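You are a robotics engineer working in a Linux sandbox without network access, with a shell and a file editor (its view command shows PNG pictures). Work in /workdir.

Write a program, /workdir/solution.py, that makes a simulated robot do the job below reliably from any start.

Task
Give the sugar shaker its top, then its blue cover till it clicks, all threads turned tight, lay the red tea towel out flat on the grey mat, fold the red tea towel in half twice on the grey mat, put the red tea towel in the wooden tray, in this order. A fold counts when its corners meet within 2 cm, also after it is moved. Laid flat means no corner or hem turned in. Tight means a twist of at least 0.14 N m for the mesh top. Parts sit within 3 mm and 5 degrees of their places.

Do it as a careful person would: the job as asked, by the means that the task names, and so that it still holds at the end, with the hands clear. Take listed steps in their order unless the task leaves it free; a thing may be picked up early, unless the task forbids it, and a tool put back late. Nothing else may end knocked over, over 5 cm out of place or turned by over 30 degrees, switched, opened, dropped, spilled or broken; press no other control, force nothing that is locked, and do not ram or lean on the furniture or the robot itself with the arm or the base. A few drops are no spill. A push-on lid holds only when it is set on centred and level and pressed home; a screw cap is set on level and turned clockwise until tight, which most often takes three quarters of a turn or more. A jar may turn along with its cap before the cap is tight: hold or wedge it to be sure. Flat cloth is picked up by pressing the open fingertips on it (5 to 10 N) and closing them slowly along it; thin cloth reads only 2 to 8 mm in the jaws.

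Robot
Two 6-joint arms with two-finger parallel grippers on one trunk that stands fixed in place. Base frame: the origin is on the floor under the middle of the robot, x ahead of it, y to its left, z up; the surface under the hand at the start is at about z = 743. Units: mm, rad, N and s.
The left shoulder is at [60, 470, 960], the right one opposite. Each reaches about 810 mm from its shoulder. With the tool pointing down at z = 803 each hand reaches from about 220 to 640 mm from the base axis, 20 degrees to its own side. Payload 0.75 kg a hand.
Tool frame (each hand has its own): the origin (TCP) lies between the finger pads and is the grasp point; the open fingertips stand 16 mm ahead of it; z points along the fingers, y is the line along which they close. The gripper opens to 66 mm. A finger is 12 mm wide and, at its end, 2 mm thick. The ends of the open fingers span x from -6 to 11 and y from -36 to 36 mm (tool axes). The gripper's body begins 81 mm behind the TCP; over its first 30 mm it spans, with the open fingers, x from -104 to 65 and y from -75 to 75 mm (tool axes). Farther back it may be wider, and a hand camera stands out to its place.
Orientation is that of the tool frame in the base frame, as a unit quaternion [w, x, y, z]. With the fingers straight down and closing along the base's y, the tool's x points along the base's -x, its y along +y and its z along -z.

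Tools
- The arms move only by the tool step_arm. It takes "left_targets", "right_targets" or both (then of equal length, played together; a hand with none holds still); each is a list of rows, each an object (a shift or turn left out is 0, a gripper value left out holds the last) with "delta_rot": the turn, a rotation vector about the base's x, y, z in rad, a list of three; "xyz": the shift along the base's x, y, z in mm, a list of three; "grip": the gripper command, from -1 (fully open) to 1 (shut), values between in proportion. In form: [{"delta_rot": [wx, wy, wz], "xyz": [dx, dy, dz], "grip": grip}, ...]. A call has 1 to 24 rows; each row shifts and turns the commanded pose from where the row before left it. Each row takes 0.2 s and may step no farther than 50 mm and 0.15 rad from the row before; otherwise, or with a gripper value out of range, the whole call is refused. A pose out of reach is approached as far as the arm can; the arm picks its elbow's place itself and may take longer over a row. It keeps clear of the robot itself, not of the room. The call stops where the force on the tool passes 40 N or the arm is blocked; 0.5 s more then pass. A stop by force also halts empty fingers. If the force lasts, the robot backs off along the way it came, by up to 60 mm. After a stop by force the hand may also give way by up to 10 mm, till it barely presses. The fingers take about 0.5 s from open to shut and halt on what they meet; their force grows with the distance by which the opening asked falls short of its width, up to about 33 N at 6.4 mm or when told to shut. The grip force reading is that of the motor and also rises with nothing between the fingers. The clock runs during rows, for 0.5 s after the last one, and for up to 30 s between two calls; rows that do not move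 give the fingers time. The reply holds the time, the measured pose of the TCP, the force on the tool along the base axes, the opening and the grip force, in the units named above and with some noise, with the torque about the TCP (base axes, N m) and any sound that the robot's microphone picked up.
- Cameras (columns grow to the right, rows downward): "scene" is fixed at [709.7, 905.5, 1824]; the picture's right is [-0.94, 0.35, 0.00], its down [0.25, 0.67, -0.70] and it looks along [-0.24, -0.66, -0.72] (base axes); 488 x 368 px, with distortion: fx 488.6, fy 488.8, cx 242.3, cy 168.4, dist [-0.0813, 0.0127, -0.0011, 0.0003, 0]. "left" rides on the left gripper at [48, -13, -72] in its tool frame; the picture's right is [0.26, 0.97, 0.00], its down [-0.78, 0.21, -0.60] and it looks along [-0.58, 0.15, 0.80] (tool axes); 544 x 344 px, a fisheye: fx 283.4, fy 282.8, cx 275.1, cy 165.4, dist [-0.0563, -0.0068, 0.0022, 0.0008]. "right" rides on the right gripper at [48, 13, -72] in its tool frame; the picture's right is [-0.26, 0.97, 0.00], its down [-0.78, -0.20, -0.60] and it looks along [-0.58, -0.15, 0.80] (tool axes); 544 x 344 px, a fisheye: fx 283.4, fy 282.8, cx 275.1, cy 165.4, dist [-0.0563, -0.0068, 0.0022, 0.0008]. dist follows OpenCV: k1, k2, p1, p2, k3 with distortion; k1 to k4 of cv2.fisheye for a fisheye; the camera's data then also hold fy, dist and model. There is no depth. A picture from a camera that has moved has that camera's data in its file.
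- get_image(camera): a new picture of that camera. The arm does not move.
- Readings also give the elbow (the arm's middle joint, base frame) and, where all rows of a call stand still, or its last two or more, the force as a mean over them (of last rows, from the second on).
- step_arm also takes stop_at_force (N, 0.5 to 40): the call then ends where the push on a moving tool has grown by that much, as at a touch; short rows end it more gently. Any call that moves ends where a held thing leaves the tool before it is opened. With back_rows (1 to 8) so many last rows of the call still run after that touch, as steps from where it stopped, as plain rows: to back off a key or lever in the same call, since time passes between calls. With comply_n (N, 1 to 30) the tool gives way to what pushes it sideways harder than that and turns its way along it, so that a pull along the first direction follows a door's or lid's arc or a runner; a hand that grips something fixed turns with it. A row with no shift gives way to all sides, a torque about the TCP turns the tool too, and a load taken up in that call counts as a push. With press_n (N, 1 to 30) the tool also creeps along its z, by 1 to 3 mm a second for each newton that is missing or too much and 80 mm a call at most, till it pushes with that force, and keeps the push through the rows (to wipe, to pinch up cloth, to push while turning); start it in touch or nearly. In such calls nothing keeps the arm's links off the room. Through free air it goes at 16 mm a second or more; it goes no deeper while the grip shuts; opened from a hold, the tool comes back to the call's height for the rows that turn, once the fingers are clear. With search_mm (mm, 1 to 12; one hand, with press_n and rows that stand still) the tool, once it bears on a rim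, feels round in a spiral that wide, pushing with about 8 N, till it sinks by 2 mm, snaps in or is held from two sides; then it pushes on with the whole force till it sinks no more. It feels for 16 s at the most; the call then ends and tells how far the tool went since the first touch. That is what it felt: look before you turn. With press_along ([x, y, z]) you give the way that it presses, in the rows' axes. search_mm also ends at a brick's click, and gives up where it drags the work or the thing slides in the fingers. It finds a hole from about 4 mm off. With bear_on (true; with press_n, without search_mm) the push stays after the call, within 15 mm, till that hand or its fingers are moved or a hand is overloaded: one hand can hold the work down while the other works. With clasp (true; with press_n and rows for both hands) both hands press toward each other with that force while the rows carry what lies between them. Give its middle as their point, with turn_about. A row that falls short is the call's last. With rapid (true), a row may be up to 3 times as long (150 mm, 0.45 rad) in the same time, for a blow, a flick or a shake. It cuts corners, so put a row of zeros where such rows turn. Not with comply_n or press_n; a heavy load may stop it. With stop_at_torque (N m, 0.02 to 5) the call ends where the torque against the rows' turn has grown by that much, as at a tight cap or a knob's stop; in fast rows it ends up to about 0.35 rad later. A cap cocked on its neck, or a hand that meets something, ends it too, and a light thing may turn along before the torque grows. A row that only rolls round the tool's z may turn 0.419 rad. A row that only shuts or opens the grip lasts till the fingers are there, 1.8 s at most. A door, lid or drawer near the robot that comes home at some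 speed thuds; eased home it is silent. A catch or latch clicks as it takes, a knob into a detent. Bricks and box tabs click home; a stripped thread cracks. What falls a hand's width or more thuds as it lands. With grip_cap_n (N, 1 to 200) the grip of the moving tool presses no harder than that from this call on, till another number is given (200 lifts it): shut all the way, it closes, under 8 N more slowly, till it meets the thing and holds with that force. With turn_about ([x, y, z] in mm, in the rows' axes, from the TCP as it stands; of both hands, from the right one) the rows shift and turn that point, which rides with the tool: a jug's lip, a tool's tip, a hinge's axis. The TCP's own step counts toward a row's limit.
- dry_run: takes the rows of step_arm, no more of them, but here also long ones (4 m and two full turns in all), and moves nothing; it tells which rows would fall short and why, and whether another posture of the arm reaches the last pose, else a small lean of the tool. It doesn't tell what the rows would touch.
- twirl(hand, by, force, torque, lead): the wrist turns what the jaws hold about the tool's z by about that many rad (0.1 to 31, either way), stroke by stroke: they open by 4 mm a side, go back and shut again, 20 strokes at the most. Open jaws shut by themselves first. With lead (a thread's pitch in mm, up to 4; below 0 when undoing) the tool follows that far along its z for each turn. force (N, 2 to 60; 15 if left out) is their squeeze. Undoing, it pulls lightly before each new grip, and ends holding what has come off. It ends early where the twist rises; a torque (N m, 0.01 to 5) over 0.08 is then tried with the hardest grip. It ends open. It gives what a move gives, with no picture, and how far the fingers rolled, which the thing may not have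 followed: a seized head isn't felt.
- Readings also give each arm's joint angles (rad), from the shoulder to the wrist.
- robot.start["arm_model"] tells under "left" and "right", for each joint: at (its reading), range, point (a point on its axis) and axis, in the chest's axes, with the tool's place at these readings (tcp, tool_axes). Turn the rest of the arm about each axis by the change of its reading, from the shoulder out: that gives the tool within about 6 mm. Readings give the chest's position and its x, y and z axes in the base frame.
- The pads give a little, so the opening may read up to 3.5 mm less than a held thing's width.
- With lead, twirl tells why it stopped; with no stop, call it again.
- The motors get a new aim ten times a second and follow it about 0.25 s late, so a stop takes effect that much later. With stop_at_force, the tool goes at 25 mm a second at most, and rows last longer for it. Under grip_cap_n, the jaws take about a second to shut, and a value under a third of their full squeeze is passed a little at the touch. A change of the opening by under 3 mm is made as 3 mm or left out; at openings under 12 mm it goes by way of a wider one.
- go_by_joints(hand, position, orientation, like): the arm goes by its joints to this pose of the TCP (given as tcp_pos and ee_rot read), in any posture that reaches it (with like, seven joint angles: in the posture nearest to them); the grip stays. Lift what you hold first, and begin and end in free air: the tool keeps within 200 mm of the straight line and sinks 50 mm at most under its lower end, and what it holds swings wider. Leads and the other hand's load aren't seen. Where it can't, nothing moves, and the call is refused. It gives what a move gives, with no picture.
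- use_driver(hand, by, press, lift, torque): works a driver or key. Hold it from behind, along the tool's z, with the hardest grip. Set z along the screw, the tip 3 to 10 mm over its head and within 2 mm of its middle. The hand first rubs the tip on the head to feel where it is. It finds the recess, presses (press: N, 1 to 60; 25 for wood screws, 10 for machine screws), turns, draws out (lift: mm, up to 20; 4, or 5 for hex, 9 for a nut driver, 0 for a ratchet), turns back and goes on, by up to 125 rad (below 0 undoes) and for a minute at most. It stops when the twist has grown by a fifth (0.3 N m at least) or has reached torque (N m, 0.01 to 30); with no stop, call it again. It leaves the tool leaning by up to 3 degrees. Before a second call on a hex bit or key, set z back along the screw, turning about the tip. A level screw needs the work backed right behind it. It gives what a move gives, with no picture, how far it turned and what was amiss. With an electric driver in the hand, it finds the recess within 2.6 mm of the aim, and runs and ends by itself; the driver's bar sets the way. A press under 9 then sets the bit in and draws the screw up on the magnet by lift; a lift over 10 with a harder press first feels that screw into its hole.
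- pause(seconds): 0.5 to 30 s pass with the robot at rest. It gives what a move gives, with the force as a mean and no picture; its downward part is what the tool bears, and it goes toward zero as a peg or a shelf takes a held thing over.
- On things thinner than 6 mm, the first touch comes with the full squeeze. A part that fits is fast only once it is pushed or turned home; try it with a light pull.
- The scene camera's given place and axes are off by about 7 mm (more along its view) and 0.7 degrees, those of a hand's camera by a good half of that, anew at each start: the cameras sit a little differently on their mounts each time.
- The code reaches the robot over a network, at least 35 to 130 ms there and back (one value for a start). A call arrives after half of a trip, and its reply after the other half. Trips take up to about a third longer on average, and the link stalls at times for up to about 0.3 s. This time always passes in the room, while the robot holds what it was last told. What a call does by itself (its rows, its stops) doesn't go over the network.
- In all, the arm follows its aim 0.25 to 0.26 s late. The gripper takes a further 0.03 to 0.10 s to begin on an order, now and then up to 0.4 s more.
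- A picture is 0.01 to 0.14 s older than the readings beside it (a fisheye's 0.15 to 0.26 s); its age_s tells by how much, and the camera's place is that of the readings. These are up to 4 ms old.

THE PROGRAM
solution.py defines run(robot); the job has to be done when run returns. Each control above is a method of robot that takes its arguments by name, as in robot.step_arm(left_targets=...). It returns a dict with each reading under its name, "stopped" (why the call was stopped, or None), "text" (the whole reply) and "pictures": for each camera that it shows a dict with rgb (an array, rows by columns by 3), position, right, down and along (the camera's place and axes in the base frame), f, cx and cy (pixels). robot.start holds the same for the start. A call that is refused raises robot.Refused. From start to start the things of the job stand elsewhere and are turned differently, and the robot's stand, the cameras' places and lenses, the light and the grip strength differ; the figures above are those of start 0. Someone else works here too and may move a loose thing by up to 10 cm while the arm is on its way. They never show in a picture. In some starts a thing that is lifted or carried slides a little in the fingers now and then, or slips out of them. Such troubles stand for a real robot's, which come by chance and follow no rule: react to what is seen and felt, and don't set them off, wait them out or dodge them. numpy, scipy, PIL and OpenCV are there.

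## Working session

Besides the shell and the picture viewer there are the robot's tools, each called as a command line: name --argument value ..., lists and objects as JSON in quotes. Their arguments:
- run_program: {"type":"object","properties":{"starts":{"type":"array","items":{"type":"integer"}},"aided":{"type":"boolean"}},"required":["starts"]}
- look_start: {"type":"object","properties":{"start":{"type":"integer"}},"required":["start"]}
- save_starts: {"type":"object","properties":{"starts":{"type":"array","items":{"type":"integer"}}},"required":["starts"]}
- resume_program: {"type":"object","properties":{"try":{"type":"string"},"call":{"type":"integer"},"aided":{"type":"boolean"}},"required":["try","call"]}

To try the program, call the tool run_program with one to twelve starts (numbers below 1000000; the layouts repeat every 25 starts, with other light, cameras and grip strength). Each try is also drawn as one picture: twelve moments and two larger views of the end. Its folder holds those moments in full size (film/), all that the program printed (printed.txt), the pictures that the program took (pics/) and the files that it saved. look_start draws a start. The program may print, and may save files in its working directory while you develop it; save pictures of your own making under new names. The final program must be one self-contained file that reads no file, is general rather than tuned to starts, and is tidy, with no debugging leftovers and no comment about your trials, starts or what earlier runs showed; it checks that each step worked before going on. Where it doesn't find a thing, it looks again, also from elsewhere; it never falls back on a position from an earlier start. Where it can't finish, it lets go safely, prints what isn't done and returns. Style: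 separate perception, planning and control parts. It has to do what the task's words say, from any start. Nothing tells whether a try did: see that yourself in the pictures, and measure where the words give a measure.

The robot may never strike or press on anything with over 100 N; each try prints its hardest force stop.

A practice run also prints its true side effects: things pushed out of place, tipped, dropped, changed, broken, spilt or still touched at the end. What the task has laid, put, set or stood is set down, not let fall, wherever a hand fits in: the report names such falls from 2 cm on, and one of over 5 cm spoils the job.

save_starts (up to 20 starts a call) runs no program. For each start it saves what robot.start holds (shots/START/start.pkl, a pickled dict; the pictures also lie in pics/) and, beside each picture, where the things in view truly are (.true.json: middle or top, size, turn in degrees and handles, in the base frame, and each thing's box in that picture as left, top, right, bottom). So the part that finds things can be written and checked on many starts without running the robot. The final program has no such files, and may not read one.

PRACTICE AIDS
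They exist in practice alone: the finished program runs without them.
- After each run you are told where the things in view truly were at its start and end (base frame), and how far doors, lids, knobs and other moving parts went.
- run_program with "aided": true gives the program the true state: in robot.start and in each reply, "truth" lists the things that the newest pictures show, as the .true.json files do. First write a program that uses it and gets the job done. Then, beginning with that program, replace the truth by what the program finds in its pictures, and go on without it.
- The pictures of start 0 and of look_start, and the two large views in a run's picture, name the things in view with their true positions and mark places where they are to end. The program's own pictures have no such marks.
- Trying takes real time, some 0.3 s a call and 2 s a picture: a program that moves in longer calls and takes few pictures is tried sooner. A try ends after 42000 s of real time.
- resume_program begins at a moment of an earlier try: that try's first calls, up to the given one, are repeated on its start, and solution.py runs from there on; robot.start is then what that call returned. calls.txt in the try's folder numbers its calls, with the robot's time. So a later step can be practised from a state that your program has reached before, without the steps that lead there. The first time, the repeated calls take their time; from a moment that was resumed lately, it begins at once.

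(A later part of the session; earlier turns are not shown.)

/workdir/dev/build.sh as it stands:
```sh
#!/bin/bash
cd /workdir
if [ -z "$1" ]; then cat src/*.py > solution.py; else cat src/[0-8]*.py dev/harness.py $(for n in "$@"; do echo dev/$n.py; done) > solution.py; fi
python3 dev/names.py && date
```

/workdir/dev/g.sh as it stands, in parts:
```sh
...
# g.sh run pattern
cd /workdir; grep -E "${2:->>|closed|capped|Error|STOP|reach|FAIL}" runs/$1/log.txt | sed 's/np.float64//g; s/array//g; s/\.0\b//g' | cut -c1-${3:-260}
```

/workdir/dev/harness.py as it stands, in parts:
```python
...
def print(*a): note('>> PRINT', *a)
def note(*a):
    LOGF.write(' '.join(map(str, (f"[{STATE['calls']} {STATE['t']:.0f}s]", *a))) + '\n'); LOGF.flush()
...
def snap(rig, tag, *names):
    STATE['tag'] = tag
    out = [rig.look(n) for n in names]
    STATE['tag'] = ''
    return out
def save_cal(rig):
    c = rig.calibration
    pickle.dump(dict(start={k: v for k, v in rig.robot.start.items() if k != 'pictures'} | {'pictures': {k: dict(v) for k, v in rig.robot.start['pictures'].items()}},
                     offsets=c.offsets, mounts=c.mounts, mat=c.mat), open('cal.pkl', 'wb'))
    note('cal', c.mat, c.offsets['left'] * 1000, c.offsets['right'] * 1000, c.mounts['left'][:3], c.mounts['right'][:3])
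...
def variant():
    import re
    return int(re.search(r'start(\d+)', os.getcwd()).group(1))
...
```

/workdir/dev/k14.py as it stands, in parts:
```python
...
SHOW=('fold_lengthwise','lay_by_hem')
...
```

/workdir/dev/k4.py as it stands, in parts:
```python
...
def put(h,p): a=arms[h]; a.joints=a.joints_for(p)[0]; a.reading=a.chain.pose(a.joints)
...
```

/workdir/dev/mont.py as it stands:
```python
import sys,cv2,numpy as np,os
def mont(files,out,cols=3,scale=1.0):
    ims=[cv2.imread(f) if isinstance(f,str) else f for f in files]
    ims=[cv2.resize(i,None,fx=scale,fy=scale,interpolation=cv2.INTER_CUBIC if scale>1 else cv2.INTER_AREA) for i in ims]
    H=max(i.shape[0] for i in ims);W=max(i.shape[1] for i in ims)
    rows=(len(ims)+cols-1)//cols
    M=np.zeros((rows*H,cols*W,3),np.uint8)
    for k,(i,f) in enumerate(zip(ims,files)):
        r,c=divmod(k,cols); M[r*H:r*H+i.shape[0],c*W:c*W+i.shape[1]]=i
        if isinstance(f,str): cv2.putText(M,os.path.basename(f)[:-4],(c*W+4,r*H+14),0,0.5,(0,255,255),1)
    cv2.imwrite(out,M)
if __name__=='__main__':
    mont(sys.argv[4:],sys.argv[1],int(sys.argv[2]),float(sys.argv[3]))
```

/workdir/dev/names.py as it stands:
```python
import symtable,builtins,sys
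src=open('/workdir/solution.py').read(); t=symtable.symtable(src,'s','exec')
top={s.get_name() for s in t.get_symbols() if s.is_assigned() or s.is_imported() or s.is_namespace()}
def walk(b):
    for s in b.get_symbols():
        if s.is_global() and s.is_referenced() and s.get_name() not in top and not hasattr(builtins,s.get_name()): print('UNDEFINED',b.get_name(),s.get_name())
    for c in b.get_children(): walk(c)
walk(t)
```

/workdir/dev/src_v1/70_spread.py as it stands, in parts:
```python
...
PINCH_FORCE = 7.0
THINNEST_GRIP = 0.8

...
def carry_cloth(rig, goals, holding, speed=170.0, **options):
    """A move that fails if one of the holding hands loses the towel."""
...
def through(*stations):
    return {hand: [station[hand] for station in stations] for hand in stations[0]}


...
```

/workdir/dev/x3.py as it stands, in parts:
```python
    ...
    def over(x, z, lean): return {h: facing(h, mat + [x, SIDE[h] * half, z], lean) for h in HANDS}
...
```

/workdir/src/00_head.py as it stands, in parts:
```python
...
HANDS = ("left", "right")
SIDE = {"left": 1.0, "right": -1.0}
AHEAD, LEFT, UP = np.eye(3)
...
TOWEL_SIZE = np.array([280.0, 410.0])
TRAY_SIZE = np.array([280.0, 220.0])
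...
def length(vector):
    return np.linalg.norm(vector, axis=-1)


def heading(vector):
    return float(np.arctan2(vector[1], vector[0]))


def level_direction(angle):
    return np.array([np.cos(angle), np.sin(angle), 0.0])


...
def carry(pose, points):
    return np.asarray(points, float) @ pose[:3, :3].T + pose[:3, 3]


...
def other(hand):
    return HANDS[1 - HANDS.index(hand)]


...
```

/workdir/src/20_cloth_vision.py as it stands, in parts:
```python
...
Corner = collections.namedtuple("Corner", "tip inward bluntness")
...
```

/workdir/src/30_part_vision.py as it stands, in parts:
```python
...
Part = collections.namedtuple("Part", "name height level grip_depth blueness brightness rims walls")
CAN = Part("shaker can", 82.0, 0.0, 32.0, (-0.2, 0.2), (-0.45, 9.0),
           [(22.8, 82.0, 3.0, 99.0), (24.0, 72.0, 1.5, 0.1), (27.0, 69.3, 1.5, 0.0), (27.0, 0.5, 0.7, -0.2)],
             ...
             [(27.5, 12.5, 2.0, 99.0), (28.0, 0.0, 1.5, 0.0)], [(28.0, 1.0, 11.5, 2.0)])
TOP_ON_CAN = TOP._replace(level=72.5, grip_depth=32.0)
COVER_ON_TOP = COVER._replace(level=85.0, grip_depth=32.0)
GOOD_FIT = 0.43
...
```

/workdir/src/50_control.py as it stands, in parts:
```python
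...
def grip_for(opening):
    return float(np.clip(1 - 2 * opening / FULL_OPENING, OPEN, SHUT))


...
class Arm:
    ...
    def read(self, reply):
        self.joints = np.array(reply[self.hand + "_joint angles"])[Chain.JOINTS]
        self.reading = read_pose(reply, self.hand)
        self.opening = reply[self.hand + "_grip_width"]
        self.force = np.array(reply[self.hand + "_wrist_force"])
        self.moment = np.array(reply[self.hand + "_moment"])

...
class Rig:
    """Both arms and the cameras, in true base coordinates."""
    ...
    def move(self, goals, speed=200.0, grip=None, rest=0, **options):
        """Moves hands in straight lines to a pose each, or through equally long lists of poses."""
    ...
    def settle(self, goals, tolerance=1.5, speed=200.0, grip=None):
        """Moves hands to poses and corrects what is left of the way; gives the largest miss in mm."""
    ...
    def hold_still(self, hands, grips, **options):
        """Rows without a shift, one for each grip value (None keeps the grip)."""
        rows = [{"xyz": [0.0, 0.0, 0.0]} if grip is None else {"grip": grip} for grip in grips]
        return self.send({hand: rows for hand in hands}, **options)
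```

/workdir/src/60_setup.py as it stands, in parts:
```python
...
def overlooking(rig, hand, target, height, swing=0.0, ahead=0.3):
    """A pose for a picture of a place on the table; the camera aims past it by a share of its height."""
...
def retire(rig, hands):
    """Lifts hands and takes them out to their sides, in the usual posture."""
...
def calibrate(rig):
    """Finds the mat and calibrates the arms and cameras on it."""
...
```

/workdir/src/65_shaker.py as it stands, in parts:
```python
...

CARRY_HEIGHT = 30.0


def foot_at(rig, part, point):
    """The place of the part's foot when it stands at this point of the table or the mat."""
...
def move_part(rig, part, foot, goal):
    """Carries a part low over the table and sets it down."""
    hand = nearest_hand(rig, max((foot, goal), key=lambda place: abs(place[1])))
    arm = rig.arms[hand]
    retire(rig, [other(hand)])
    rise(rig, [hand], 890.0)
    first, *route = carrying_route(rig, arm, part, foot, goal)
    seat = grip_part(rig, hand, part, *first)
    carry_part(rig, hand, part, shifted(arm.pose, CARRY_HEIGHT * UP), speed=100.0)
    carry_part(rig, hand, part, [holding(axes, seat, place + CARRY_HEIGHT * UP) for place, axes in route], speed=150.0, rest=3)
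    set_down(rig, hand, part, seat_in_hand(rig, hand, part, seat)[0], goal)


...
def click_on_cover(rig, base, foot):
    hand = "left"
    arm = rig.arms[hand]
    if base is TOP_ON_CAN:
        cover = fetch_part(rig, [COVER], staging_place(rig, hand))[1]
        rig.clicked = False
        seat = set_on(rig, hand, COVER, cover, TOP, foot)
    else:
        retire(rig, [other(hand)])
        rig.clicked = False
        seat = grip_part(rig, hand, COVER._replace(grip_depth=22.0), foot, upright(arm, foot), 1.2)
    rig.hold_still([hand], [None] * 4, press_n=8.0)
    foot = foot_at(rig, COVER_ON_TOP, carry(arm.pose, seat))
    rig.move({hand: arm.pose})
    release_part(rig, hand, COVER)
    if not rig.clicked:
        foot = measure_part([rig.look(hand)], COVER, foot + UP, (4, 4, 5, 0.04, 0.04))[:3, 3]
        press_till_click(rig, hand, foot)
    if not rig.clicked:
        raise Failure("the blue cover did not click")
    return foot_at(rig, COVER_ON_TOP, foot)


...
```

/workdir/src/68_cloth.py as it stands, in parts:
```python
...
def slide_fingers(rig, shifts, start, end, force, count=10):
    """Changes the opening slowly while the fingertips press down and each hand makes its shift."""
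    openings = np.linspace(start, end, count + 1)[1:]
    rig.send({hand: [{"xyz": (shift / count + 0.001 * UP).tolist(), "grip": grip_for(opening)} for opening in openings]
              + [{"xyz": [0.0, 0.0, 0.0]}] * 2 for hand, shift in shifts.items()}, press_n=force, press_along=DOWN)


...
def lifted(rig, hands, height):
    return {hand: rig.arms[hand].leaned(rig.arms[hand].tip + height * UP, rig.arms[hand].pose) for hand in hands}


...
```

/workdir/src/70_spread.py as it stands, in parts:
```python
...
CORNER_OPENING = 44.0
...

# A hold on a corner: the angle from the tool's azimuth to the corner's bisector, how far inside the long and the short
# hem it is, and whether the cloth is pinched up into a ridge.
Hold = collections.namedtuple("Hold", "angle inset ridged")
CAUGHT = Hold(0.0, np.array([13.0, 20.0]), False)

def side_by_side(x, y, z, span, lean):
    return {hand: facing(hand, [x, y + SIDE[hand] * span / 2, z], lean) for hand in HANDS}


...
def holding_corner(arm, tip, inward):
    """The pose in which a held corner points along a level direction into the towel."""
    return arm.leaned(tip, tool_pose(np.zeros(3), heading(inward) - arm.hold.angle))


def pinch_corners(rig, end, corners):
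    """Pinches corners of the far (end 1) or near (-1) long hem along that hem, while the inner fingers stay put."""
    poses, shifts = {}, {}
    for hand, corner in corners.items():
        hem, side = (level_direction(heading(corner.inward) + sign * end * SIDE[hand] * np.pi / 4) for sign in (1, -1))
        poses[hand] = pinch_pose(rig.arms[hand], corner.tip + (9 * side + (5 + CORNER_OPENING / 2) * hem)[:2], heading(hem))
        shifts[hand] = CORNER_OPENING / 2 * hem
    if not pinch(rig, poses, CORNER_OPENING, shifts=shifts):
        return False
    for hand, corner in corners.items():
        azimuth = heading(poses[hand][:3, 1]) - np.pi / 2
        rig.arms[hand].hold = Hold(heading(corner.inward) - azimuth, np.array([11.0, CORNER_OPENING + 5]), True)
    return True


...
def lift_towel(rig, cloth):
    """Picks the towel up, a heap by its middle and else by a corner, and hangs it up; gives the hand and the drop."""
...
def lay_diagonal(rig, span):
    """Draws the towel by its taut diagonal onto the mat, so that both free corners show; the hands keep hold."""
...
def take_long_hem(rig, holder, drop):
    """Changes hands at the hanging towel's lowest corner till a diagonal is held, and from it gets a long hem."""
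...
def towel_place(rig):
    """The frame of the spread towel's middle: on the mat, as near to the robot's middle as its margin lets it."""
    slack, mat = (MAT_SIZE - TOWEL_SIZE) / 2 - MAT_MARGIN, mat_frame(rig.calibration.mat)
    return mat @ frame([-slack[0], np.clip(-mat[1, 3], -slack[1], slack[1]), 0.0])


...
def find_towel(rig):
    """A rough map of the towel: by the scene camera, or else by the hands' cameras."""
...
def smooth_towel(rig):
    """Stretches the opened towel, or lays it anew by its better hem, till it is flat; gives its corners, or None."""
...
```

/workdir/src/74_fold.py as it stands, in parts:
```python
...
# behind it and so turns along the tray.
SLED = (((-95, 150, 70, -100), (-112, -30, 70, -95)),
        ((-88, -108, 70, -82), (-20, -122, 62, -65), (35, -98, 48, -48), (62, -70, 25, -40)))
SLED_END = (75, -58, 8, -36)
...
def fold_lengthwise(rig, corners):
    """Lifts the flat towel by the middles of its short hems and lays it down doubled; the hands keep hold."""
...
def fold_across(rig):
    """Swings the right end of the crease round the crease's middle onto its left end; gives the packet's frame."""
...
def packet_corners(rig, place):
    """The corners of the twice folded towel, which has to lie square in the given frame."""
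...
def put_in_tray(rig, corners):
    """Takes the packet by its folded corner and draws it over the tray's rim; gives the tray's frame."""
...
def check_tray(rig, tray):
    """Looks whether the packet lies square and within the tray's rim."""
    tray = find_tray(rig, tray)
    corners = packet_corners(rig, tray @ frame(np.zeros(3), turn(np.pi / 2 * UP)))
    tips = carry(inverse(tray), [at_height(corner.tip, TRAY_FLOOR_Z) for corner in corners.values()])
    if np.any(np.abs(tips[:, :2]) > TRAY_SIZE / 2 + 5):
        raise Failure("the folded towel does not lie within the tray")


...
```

```bash
cd /workdir && for d in runs/061_*; do echo "== $d $(grep -E '>> < (flaps)|SURVEY' $d/log.txt | head -4 | sed -E 's/np.float64//g; s/>> < //; s/TRUE.*\]\]//; s/ [0-9]+s\]/]/' | tr '\n' ' ')"; done | cut -c1-260; cat dev/k14.py; cat dev/kin.py | head -20; cat dev/lib.py | head -30; cat dev/sh2.py dev/tops.py
```

```text
== runs/061_start125 [106] flaps {'left': 0.0, 'right': 0.0} [110] flaps {'left': 0.5, 'right': 0.09} [143] >> SURVEY miss 10 dent 9 [12, 1, 14, 4] [[268.0, 276.0], [404.0, 405.0]]  [277, 405, 267, 404] top 757.0 open 0.98 spread 497.8 
== runs/061_start126 [96] flaps {'left': 0.0, 'right': 0.38} [100] flaps {'left': 0.0, 'right': 0.33} [132] >> SURVEY miss 12 dent 12 [18, 20, 5, 2] [[267.0, 270.0], [398.0, 412.0]]  [272, 415, 261, 390] top 755.0 open 0.97 spread 493.6 
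== runs/061_start127 [108] flaps {'left': 0.27, 'right': 0.1} [112] flaps {'left': 0.38, 'right': 0.02} [146] >> SURVEY miss 7 dent 11 [3, 5, 8, 4] [[267.0, 275.0], [413.0, 412.0]]  [277, 412, 272, 412] top 756.0 open 0.97 spread 496.2 
== runs/061_start128 [95] flaps {'left': 0.02, 'right': 0.0} [99] flaps {'left': 0.03, 'right': 0.54} [133] flaps {'left': 0.41, 'right': 0.0} [137] flaps {'left': 0.29, 'right': 0.44} 
== runs/061_start129 [95] flaps {'left': 0.5, 'right': 0.08} [99] flaps {'left': 0.45, 'right': 0.06} [132] >> SURVEY miss 6 dent 6 [8, 2, 5, 2] [[269.0, 278.0], [410.0, 413.0]]  [281, 412, 273, 414] top 752.0 open 1.0 spread 499.2 
== runs/061_start130 [96] flaps {'left': 0.49, 'right': 0.01} [100] flaps {'left': 0.49, 'right': 0.07} [133] >> SURVEY miss 3 dent 3 [6, 5, 7, 3] [[279.0, 277.0], [411.0, 409.0]]  [277, 414, 281, 411] top 753.0 open 1.0 spread 502.0 
== runs/061_start131 [105] flaps {'left': 0.45, 'right': 0.13} [109] flaps {'left': 0.45, 'right': 0.02} [144] >> SURVEY miss 9 dent 10 [6, 5, 6, 3] [[266.0, 280.0], [412.0, 410.0]]  [282, 414, 269, 413] top 755.0 open 1.0 spread 502.8 
== runs/061_start132 [95] flaps {'left': 0.27, 'right': 0.38} [99] flaps {'left': 0.16, 'right': 0.34} [132] >> SURVEY miss 2 dent 6 [5, 8, 3, 2] [[278.0, 277.0], [412.0, 409.0]]  [278, 412, 284, 412] top 748.0 open 0.99 spread 501.0 
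== runs/061_start133 
== runs/061_start134 [95] flaps {'left': 0.45, 'right': 0.16} [99] flaps {'left': 0.48, 'right': 0.1} [132] >> SURVEY miss 4 dent 7 [12, 3, 3, 3] [[274.0, 281.0], [404.0, 413.0]]  [280, 406, 277, 415] top 753.0 open 0.98 spread 497.4 
from k4 import *
lib.slide_fingers=lambda *a,**k:None
Rig.roll=lambda *a,**k:None
Rig.settle=lambda s,g,**k:s.move(g)
lib.survey=lambda rig,place,*st:(rise(rig,['right'],860.),[rig.move({h:overlooking(rig,h,carry(place,[*p,0]),230.) for h,p in s.items()}) for s in st],types.SimpleNamespace(corners=lambda:0))[2]
lib.look_down=lambda rig,t,h,*a:rig.move({k:overlooking(rig,k,v,h) for k,v in t.items()})
lib.ClothMap=lambda *a:types.SimpleNamespace(corner=lambda p,i:Corner(p[:2],i,0))
_mv=Rig.move
def clear_move(self,goals,**k):
    n=len(next(iter(goals.values()))) if isinstance(next(iter(goals.values())),list) else 1
    worst=(999,); lean=0
    for i in range(n):
        g={h:(v[i] if isinstance(v,list) else v) for h,v in goals.items()}; p0={h:arms[h].pose for h in g}
        for s in np.linspace(0.2,1,5):
            _mv(self,{h:blend(p0[h],g[h],s) for h in g})
            (a,ra),(b,rb)=arms['left'].balls(),arms['right'].balls(); d=length(a[:,None]-b)-ra[:,None]-rb
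            worst=min(worst,(round(d.min()),np.unravel_index(d.argmin(),d.shape),arms['right'].tip.round().tolist()))
        if sys._getframe(2).f_code.co_name in SHOW: print('    ',sys._getframe(2).f_code.co_name,[(h[0],arms[h].tip.round().tolist(),round(float(np.arccos(-arms[h].pose[2,2])),2)) for h in g])
    if worst[0]<10: print('  close',sys._getframe(1).f_code.co_name,worst)
    return {'stopped':None}
SHOW=('fold_lengthwise','lay_by_hem')
Rig.move=clear_move
for mat,tr in (([443,-60,0],[-44,-420]),([443,40,0],[-20,-370]),([493,-110,0],[-20,-420])):
  for yaw in (0.17,):
    print(mat,yaw); rig.calibration.mat=np.array(mat,float); pl=towel_place(rig)
    for h in HANDS: put(h,overlooking(rig,h,carry(pl,[-125,SIDE[h]*165,0]),230.)); arms[h].opening=3
    cs={(e,h):Corner(carry(pl,[e*140,SIDE[h]*205,0])[:2],unit([-e,-SIDE[h]]),0) for e in (1,-1) for h in HANDS}
    if mat[0]>450:
        pinch_corners(rig,-1,{h:cs[-1,h] for h in HANDS}); lay_by_hem(rig,-1)
    fold_lengthwise(rig,cs); pk=fold_across(rig); print('  lean',np.arccos(-arms['right'].pose[2,2]),pk[:3,3])
    lib.survey(rig,pk,{'right':(0,-60)})
    lib.find_tray=lambda rig:frame([mat[0]+tr[0],mat[1]+tr[1],745],turn(yaw*UP))
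    put_in_tray(rig,{(e,h):Corner(carry(pk,[e*68,SIDE[h]*101,0])[:2],None,0) for e in (1,-1) for h in HANDS})
from lib import *
class Fake:
    start=pickle.load(open('/workdir/shots/0/start.pkl','rb'))
rig=Rig(Fake()); arms=rig.arms; rig.calibration.mat=np.array([443.,-60,0])
def track(hand,poses,q=None,show=True):
    a=arms[hand]; q=a.joints_for(poses[0])[0] if q is None else q; prev=poses[0]
    for p in poses:
        g=pose_gap(prev,p); n=int(max(g[0]/30,g[1]/0.1))+1; worst=0; fast=0; low=9
        for k in range(n):
            q2,m=a.chain.solve(blend(prev,p,(k+1)/n),q); worst=max(worst,m); fast=max(fast,abs(q2-q).max()); q=q2; low=min(low,abs(q[4]))
        if show: print(hand[0],carry(p,TIP).round(),'lean %.2f'%np.arccos(-p[2,2]),q,'miss %.1f fast %.2f bend>%.2f'%(worst,fast,low))
        prev=p
    return q
import glob,os
_src=''.join(open(f).read() for f in sorted(glob.glob('/workdir/src/[0-8]*.py')))
exec(compile(_src,'lib','exec'))
import pickle,json,time,sys
from mont import mont
np.set_printoptions(precision=2,suppress=True,linewidth=200)
def bgr(a): return np.clip(a[...,::-1],0,255).astype(np.uint8).copy()
def looks(run):
    L=pickle.load(open(f'/workdir/runs/{run}/looks.pkl','rb'))
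    for l in L:
        c=Camera.__new__(Camera); c.__dict__.update(l['cam'])
        if c.rgb.ndim<3: c.rgb=cv2.imdecode(c.rgb,1)[...,::-1]; c.clear=cv2.imdecode(c.clear,0)
        c.rgb=c.rgb.astype(np.float32); c.clear=c.clear.astype(np.float32); l['cam']=c
        l['T']={t['name']:t for t in l['truth'] or []}
        if 'red tea towel' in l['T'] and 'grey mat' in l['T']:
            m=l['T']['grey mat']; true=frame(m['top'],turn(np.radians(m['yaw']+90)*UP)); l['to_cal']=mat_frame(l['mat'])@inverse(true)
            l['corners']=carry(l['to_cal'],np.array(l['T']['red tea towel']['own_corners']))
    return L
def label(im,t):
    cv2.putText(im,t,(4,14),0,0.5,(0,0,0),3); cv2.putText(im,t,(4,14),0,0.5,(0,255,255),1); return im
from lib import *
# sh2.py cols scale run:idx,idx ... 
ims=[]
for a in sys.argv[3:]:
    run,sel=a.split(':'); L=looks(run); idx=[]
    for t in sel.split(','):
        if t.lstrip('-').isdigit(): idx.append(int(t)%len(L))
        elif '..' in t: idx+=list(range(int(t.split('..')[0]),min(int(t.split('..')[1])+1,len(L))))
        else: idx+=[i for i,l in enumerate(L) if l['tag']==t]
    for i in idx:
        l=L[i]; im=bgr(l['cam'].rgb)
        if 'corners' in l:
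            for k,u in enumerate(l['cam'].project(l['corners'])):
                if abs(u).max()<2000: cv2.circle(im,tuple(u.round().astype(int)),2,(0,255,0),-1); cv2.putText(im,str(k),tuple(u.round().astype(int)+3),0,0.4,(0,255,0),1)
        ims.append(label(im,f"{run[-7:]} {i} {l['name']} {l['tag']} {l['opening'].get(l['name'],'')}"))
mont(ims,'/workdir/view/a.png',int(sys.argv[1]),float(sys.argv[2]))
from lib import *
# tops.py cols mm_per_px run:k,k  (k-th survey)
def top(group,step,area=None,z=745):
    m=group[0]['mat']; g=Grid(area or (m[0]-200,m[0]+180,m[1]-260,m[1]+270),step); best=np.zeros(g.xy.shape[:2]); im=np.zeros(g.xy.shape[:2]+(3,))
    for l in group:
        a,v=g.view(l['cam'],z); w=v/length(np.dstack([g.xy,np.full(best.shape,z)])-l['cam'].position)
        im[w>best]=a[w>best]; best=np.maximum(best,w)
    im=bgr(im*1.15)
    if 'corners' in group[-1]:
        for k,u in enumerate(g.cell(group[-1]['corners'])): cv2.circle(im,tuple(u.round().astype(int)),2,(0,255,0),-1); cv2.putText(im,str(k),tuple(u.round().astype(int)+3),0,0.45,(0,255,0),1)
    return im
def groups(L,tag):
    out=[]; prev=-9
    for i,l in enumerate(L):
        if l['tag']==tag:
            if i==prev+1 and len(out[-1])<4: out[-1].append(l)
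            else: out.append([l])
            prev=i
    return out
def runs(pat): return [p.split('/')[-1] for p in sorted(glob.glob('/workdir/runs/'+pat),key=lambda p:int(p.split('start')[-1]))]
if __name__=='__main__':
  ims=[]
  for a in sys.argv[3:]:
    pat,sel,tag=(a.split(':')+['',''])[:3]
    for run in runs(pat):
        G=groups(looks(run),tag or 'survey')
        for k in (map(int,sel.split(',')) if sel else range(len(G))):
            if -len(G)<=k<len(G): ims.append(label(top(G[k],float(sys.argv[2])),f'{run} {tag} {k}'))
  mont(ims,'/workdir/view/a.png',int(sys.argv[1]),1.0)
```

```bash
cd /workdir && cat runs/05[7-9]_*/log.txt runs/06*/log.txt | grep -oE ' w-?[0-9.]+ g-?[0-9.]+' | awk '{w=substr($1,2)+0; g=substr($2,2)+0; if (w<2.6) {n[w]++; s[w]+=g}} END {for (k in n) printf "%.1f:%d(g%.0f) \n", k, n[k], s[k]/n[k]}' | sort -n | tr -d '\n'; echo; grep -B6 -A3 "slipped" runs/061_start133/log.txt | cut -c1-260 | head -24; grep -B5 -m1 "slipped" runs/060_start104/log.txt | cut -c1-260
```

```text
0.0:630(g23) 0.4:2(g33) 0.6:3(g30) 0.8:1(g33) 0.9:19(g33) 1.0:15(g30) 1.1:19(g28) 1.2:57(g30) 1.3:41(g31) 1.4:139(g32) 1.5:166(g29) 1.6:305(g27) 1.7:248(g31) 1.8:214(g30) 1.9:221(g30) 2.0:206(g28) 2.1:112(g23) 2.2:225(g28) 2.3:183(g27) 2.4:237(g27) 2.5:120(g23) 
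[58 83s] look 9 scene truth can [701, -293, 781] y-64 t0 | top [610, -383, 750] y-90 t0 | cover [600, 270, 746] y-71 t0 | towel own [[347, 39, 891], [438, -48, 983], [400, 62, 1181], [399, 31, 1057]] top 1249.0 open 0.09
[58 83s] >> < catch_lowest_corner span 322 l:w2.6 tip[ 389    0 1210] c2@71 r:w1.0 tip[344  57 911] c0@27
[59 83s] look 10 right s0 can [701, -293, 781] y-64 t0 | top [610, -383, 750] y-90 t0 | cover [600, 270, 746] y-71 t0 | towel own [[347, 39, 891], [438, -48, 983], [400, 62, 1181], [399, 31, 1057]] top 1249.0 open 0.09
[59 83s] >> STAGE s0 r 1.0 [25, -1, -11]
[59 83s] >> < catch_lowest_corner None
[60 86s]    . step_arm  [13, 13] 24.3s l p[389.5, 122.1, 1118.0] F[-7.7, 5.6, -6.7] M[-0.13, -0.08, 0.06] w2.3 g33.1 r p[390.9, -119.9, 1116.8] F[-6.8, -6.3, -5.1] M[0.1, -0.04, 0.0] w0.8 g33.4 
[60 86s] >> < bring_level FAILED the towel slipped out of the fingers
[60 86s] Traceback (most recent call last):
  File "solution.py", line 2204, in run
    experiment(Spy(robot))
--
                              catcher: blend(rig.arms[catcher].pose, level[catcher], 0.5)}, level), HANDS)
                              ^^^^^^^^^^^^^^^^^^^^^^^^^^^^^^^^^^^^^^^^^^^^^^^^^^^^^^^^^^^^^^^^^^^^^^^^^^^^
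  File "solution.py", line 2307, in carry_cloth
    _cc(rig, goals, holding, speed, **k)
    ~~~^^^^^^^^^^^^^^^^^^^^^^^^^^^^^^^^^
  File "solution.py", line 1572, in carry_cloth
    raise Failure("the towel slipped out of the fingers")
<run_path>.Failure: the towel slipped out of the fingers

[488 755s]    . step_arm  [1] 4.5s r p[450.9, 27.5, 900.7] F[-3.0, -3.7, 0.5] M[0.09, 0.05, 0.12] w1.6 g33.2 
[489 756s]    . pause {'seconds': 0.5} [] 3.9s l p[376.1, 6.1, 1314.4] F[-1.4, 4.3, -2.2] M[0.09, 0.14, 0.09] w0.9 g32.4 r p[450.8, 27.6, 900.7] F[-4.2, -3.9, -0.2] M[0.1, 0.02, 0.15] w1.6 g33.1 
[490 756s] look 115 scene truth can [659, -387, 781] y-110 t0 | top [659, -387, 822] y-81 t0 | cover [659, -387, 831] y-174 t0 | towel own [[439, 59, 871], [343, 21, 950], [383, -11, 1291], [365, 16, 1103]] top 1325.0 open 0.1
[490 756s] >> < catch_lowest_corner span 439 l:w0.9 tip[ 389    0 1306] c2@23 r:w1.6 tip[439  45 891] c0@25
[491 760s]    . step_arm  [13, 13] 14.5s l p[390.4, 168.7, 1119.3] F[-6.6, 4.0, -5.3] M[-0.13, -0.07, 0.01] w0.6 g32.8 r p[391.6, -158.7, 1121.0] F[-4.1, -3.1, -5.3] M[0.1, -0.09, -0.01] w1.6 g33.0 
[491 760s] >> PRINT Setback: the towel slipped out of the fingers
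```

```bash
cd /workdir && cp -r src dev/src_v8 && python3 - <<'E'
import re
def sub(f,a,b,n=1):
    s=open(f).read(); assert s.count(a)>=1,(f,a); 
    if n==1: assert s.count(a)==1,(f,a,s.count(a))
    open(f,'w').write(s.replace(a,b))
sub('src/68_cloth.py','THINNEST_GRIP = 0.8','THINNEST_GRIP = 0.25')
sub('src/30_part_vision.py','82.0, 0.0, 32.0,','82.0, 0.0, 26.0,')
sub('src/30_part_vision.py','level=72.5, grip_depth=32.0','level=72.5, grip_depth=21.0')
sub('src/30_part_vision.py','level=85.0, grip_depth=32.0','level=85.0, grip_depth=22.0')
sub('src/65_shaker.py','COVER._replace(grip_depth=22.0)','COVER_ON_TOP')
sub('src/65_shaker.py','CARRY_HEIGHT = 30.0\n\n\n','''def carrying_height(part):
    """Low, yet so high that a part that slips falls clear of the fingers and is not dragged over."""
    return max(30.0, part.grip_depth + 15) * UP


''')
sub('src/65_shaker.py','CARRY_HEIGHT * UP','carrying_height(part)',0)
sub('src/74_fold.py','''SLED = (((-95, 150, 70, -100), (-112, -30, 70, -95)),
        ((-88, -108, 70, -82), (-20, -122, 62, -65),''','''SLED = (((-92, 150, 70, -100), (-104, -30, 70, -95)),
        ((-81, -104, 70, -82), (-18, -119, 62, -65),''')
sub('src/74_fold.py','''    if np.any(np.abs(tips[:, :2]) > TRAY_SIZE / 2 + 5):''','''    if np.any(np.abs(tips[:, :2]) > TRAY_SIZE / 2 + 18) or length(tips[:, :2].mean(0)) > 50:''')
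sub('src/70_spread.py','''# A hold on a corner: the angle from the tool's azimuth to the corner's bisector, how far inside the long and the short
# hem it is, and whether the cloth is pinched up into a ridge.
Hold = collections.namedtuple("Hold", "angle inset ridged")
CAUGHT = Hold(0.0, np.array([13.0, 20.0]), False)''','''# A hold on a corner: the angle from the tool's azimuth to the corner's bisector, the tool's lean, how far inside the long
# and the short hem it is, and whether the cloth is pinched up into a ridge.
Hold = collections.namedtuple("Hold", "angle lean inset ridged")
CAUGHT = Hold(0.0, 0.0, np.array([13.0, 20.0]), False)''')
sub('src/70_spread.py','heading(inward) - arm.hold.angle))','heading(inward) - arm.hold.angle, arm.hold.lean))')
sub('src/70_spread.py','azimuth, np.array([11.0,','azimuth, 0.0, np.array([11.0,')
E
cat > dev/z4.py <<'E'
LIMIT = 470
def stage(rig, tag):
    for h, a in rig.arms.items():
        if a.hold.ridged: snap(rig, tag, h)
def lay_flipped(rig, mode):
    end = -1
    for arm in rig.arms.values():
        if arm.hold.ridged: arm.hold = arm.hold._replace(angle=np.pi - arm.hold.angle, lean=0.0 if mode == 2 else 0.6)
    place, finish = towel_place(rig), end * TOWEL_SIZE[0] / 2
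    def station(x, height):
        return {hand: holding_corner(arm, carry(place, [x - end * arm.hold.inset[0],
                                                        SIDE[hand] * (TOWEL_SIZE[1] / 2 - arm.hold.inset[1]), height]),
                                     [-end, -SIDE[hand]])
                for hand, arm in rig.arms.items()}
    carry_cloth(rig, through(lifted(rig, HANDS, 70.0), station(-20.0, 230.0), station(-20.0, 310.0)), HANDS)
    snap(rig, 'h', 'scene')
    route = [(min(220.0, 650.0 - place[0, 3]), 285.0), (125.0, 245.0), (40.0, 185.0)]
    carry_cloth(rig, through(*[station(*point) for point in route + [(finish - 30 * end, 35.0), (finish, 12.0)]]), HANDS, speed=140.0)
    if mode == 0:
        rig.settle(station(finish, 4.0), tolerance=3.0, speed=60.0)
        stage(rig, 'a')
        rig.hold_still(HANDS, [grip_for(12.0)])
        slide_fingers(rig, {hand: arm.hold.ridged * SIDE[hand] * CORNER_OPENING / 2 * place[:3, 1] for hand, arm in rig.arms.items()}, 12.0, CORNER_OPENING + 4, 2.0, 8)
    else:
        rig.settle(station(finish, 12.0), tolerance=3.0, speed=60.0)
        stage(rig, 'a')
        rig.hold_still(HANDS, [grip_for(w) for w in (12., 24., 36., 48.)])
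    rig.move(lifted(rig, HANDS, 80.0), speed=120.0)
    stage(rig, 'b')
def experiment(robot):
    rig = Rig(robot); calibrate(rig); save_cal(rig)
    take_long_hem(rig, *lift_towel(rig, find_towel(rig)))
    mode = [12, 15, 16, 19, 21, 126, 128, 132, 135, 136, 137, 138].index(variant()) % 3
    note('>> MODE', mode, 'keeper', [h for h in HANDS if rig.arms[h].hold is CAUGHT])
    lay_flipped(rig, mode)
    fold_lengthwise(rig, smooth_towel(rig))
    c = packet_corners(rig, fold_across(rig))
    check_tray(rig, put_in_tray(rig, c))
    retire(rig, HANDS)
E
cat > dev/k15.py <<'E'
from k4 import *
exec(open('/workdir/dev/k14.py').read().split("SHOW=")[0].split('\n',1)[1]); SHOW=(); Rig.move=clear_move
lib.snap=lambda *a:None
exec(open('/workdir/dev/z4.py').read(), lib.__dict__)
for mat in ([443,-60,0],[443,40,0],[493,-110,0]):
  for keeper in HANDS:
    for mode in (0,2):
        print(mat,keeper,mode); rig.calibration.mat=np.array(mat,float)
        for h in HANDS: put(h,side_by_side(390,0,1100,360,0.3)[h]); arms[h].hold=CAUGHT; arms[h].opening=3
        lay_diagonal(rig,455.)
        h=other(keeper); k=arms[keeper].tip; apex=k+[215,SIDE[h]*(339-20),0]
        rig.move(lifted(rig,[h],80)); rig.move({h:overlooking(rig,h,apex,200.)})
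        pinch_corners(rig,1,{h:Corner(apex[:2],level_direction(-SIDE[h]*np.radians(169))[:2],0)})
        lib.lay_flipped(rig,mode); print('   ',[arms[h].joints for h in HANDS])
E
cd dev && python3 k15.py
```

```text
[443, -60, 0] left 0Traceback (most recent call last):
  File "/workdir/dev/k15.py", line 12, in <module>
    rig.move(lifted(rig,[h],80)); rig.move({h:overlooking(rig,h,apex,200.)})
    ~~~~~~~~^^^^^^^^^^^^^^^^^^^^
  File "<string>", line 17, in clear_move
ValueError: call stack is not deep enough
```

```bash
cd /workdir/dev && sed -i 's/^for mat in (\[443,-60,0\],\[443,40,0\],\[493,-110,0\]):/def main():\n for mat in ([443,-60,0],[443,40,0],[493,-110,0]):/' k15.py && echo "main()" >> k15.py && python3 k15.py
```

```text
[443, -60, 0] left 0
    [array([0.94, 0.37, 1.83, 0.  , 0.94, 0.15]), array([ 1.17,  0.19,  2.3 , -1.01,  0.66,  1.99])]
[443, -60, 0] left 2
    [array([0.94, 0.35, 1.82, 0.  , 0.96, 0.15]), array([0.85, 0.24, 2.01, 0.  , 0.89, 0.85])]
[443, -60, 0] right 0
    [array([ 1.25,  0.36,  2.  , -0.87,  0.78,  1.89]), array([0.8 , 0.21, 2.09, 0.  , 0.84, 0.01])]
[443, -60, 0] right 2
    [array([0.98, 0.41, 1.73, 0.  , 1.  , 0.98]), array([0.8 , 0.19, 2.09, 0.  , 0.87, 0.01])]
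[443, 40, 0] left 0
    [array([0.84, 0.24, 2.04, 0.  , 0.86, 0.05]), array([ 1.24,  0.32,  2.07, -0.9 ,  0.75,  1.91])]
[443, 40, 0] left 2
    [array([0.84, 0.23, 2.03, 0.  , 0.89, 0.05]), array([0.95, 0.37, 1.8 , 0.  , 0.97, 0.95])]
[443, 40, 0] right 0
    [array([ 1.19,  0.23,  2.23, -0.97,  0.69,  1.97]), array([0.91, 0.33, 1.9 , 0.  , 0.91, 0.12])]
[443, 40, 0] right 2
    [array([0.89, 0.28, 1.95, 0.  , 0.92, 0.89]), array([0.91, 0.31, 1.89, 0.  , 0.94, 0.12])]
[493, -110, 0] left 0
    [array([0.92, 0.56, 1.49, 0.  , 1.09, 0.13]), array([ 0.93,  0.14,  2.37, -1.13,  0.52,  1.91])]
[493, -110, 0] left 2
    [array([0.92, 0.55, 1.48, 0.  , 1.11, 0.13]), array([0.66, 0.24, 2.  , 0.  , 0.9 , 0.66])]
[493, -110, 0] right 0
    [array([ 1.18,  0.52,  1.71, -0.79,  0.83,  1.71]), array([ 0.6 ,  0.22,  2.07, -0.  ,  0.85, -0.19])]
[493, -110, 0] right 2
    [array([0.95, 0.62, 1.37, 0.  , 1.16, 0.95]), array([ 0.6 ,  0.2 ,  2.06, -0.  ,  0.88, -0.19])]
```

```bash
cd /workdir && dev/build.sh hooks hooks2 z4
```

```text
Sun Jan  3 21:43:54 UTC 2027
```

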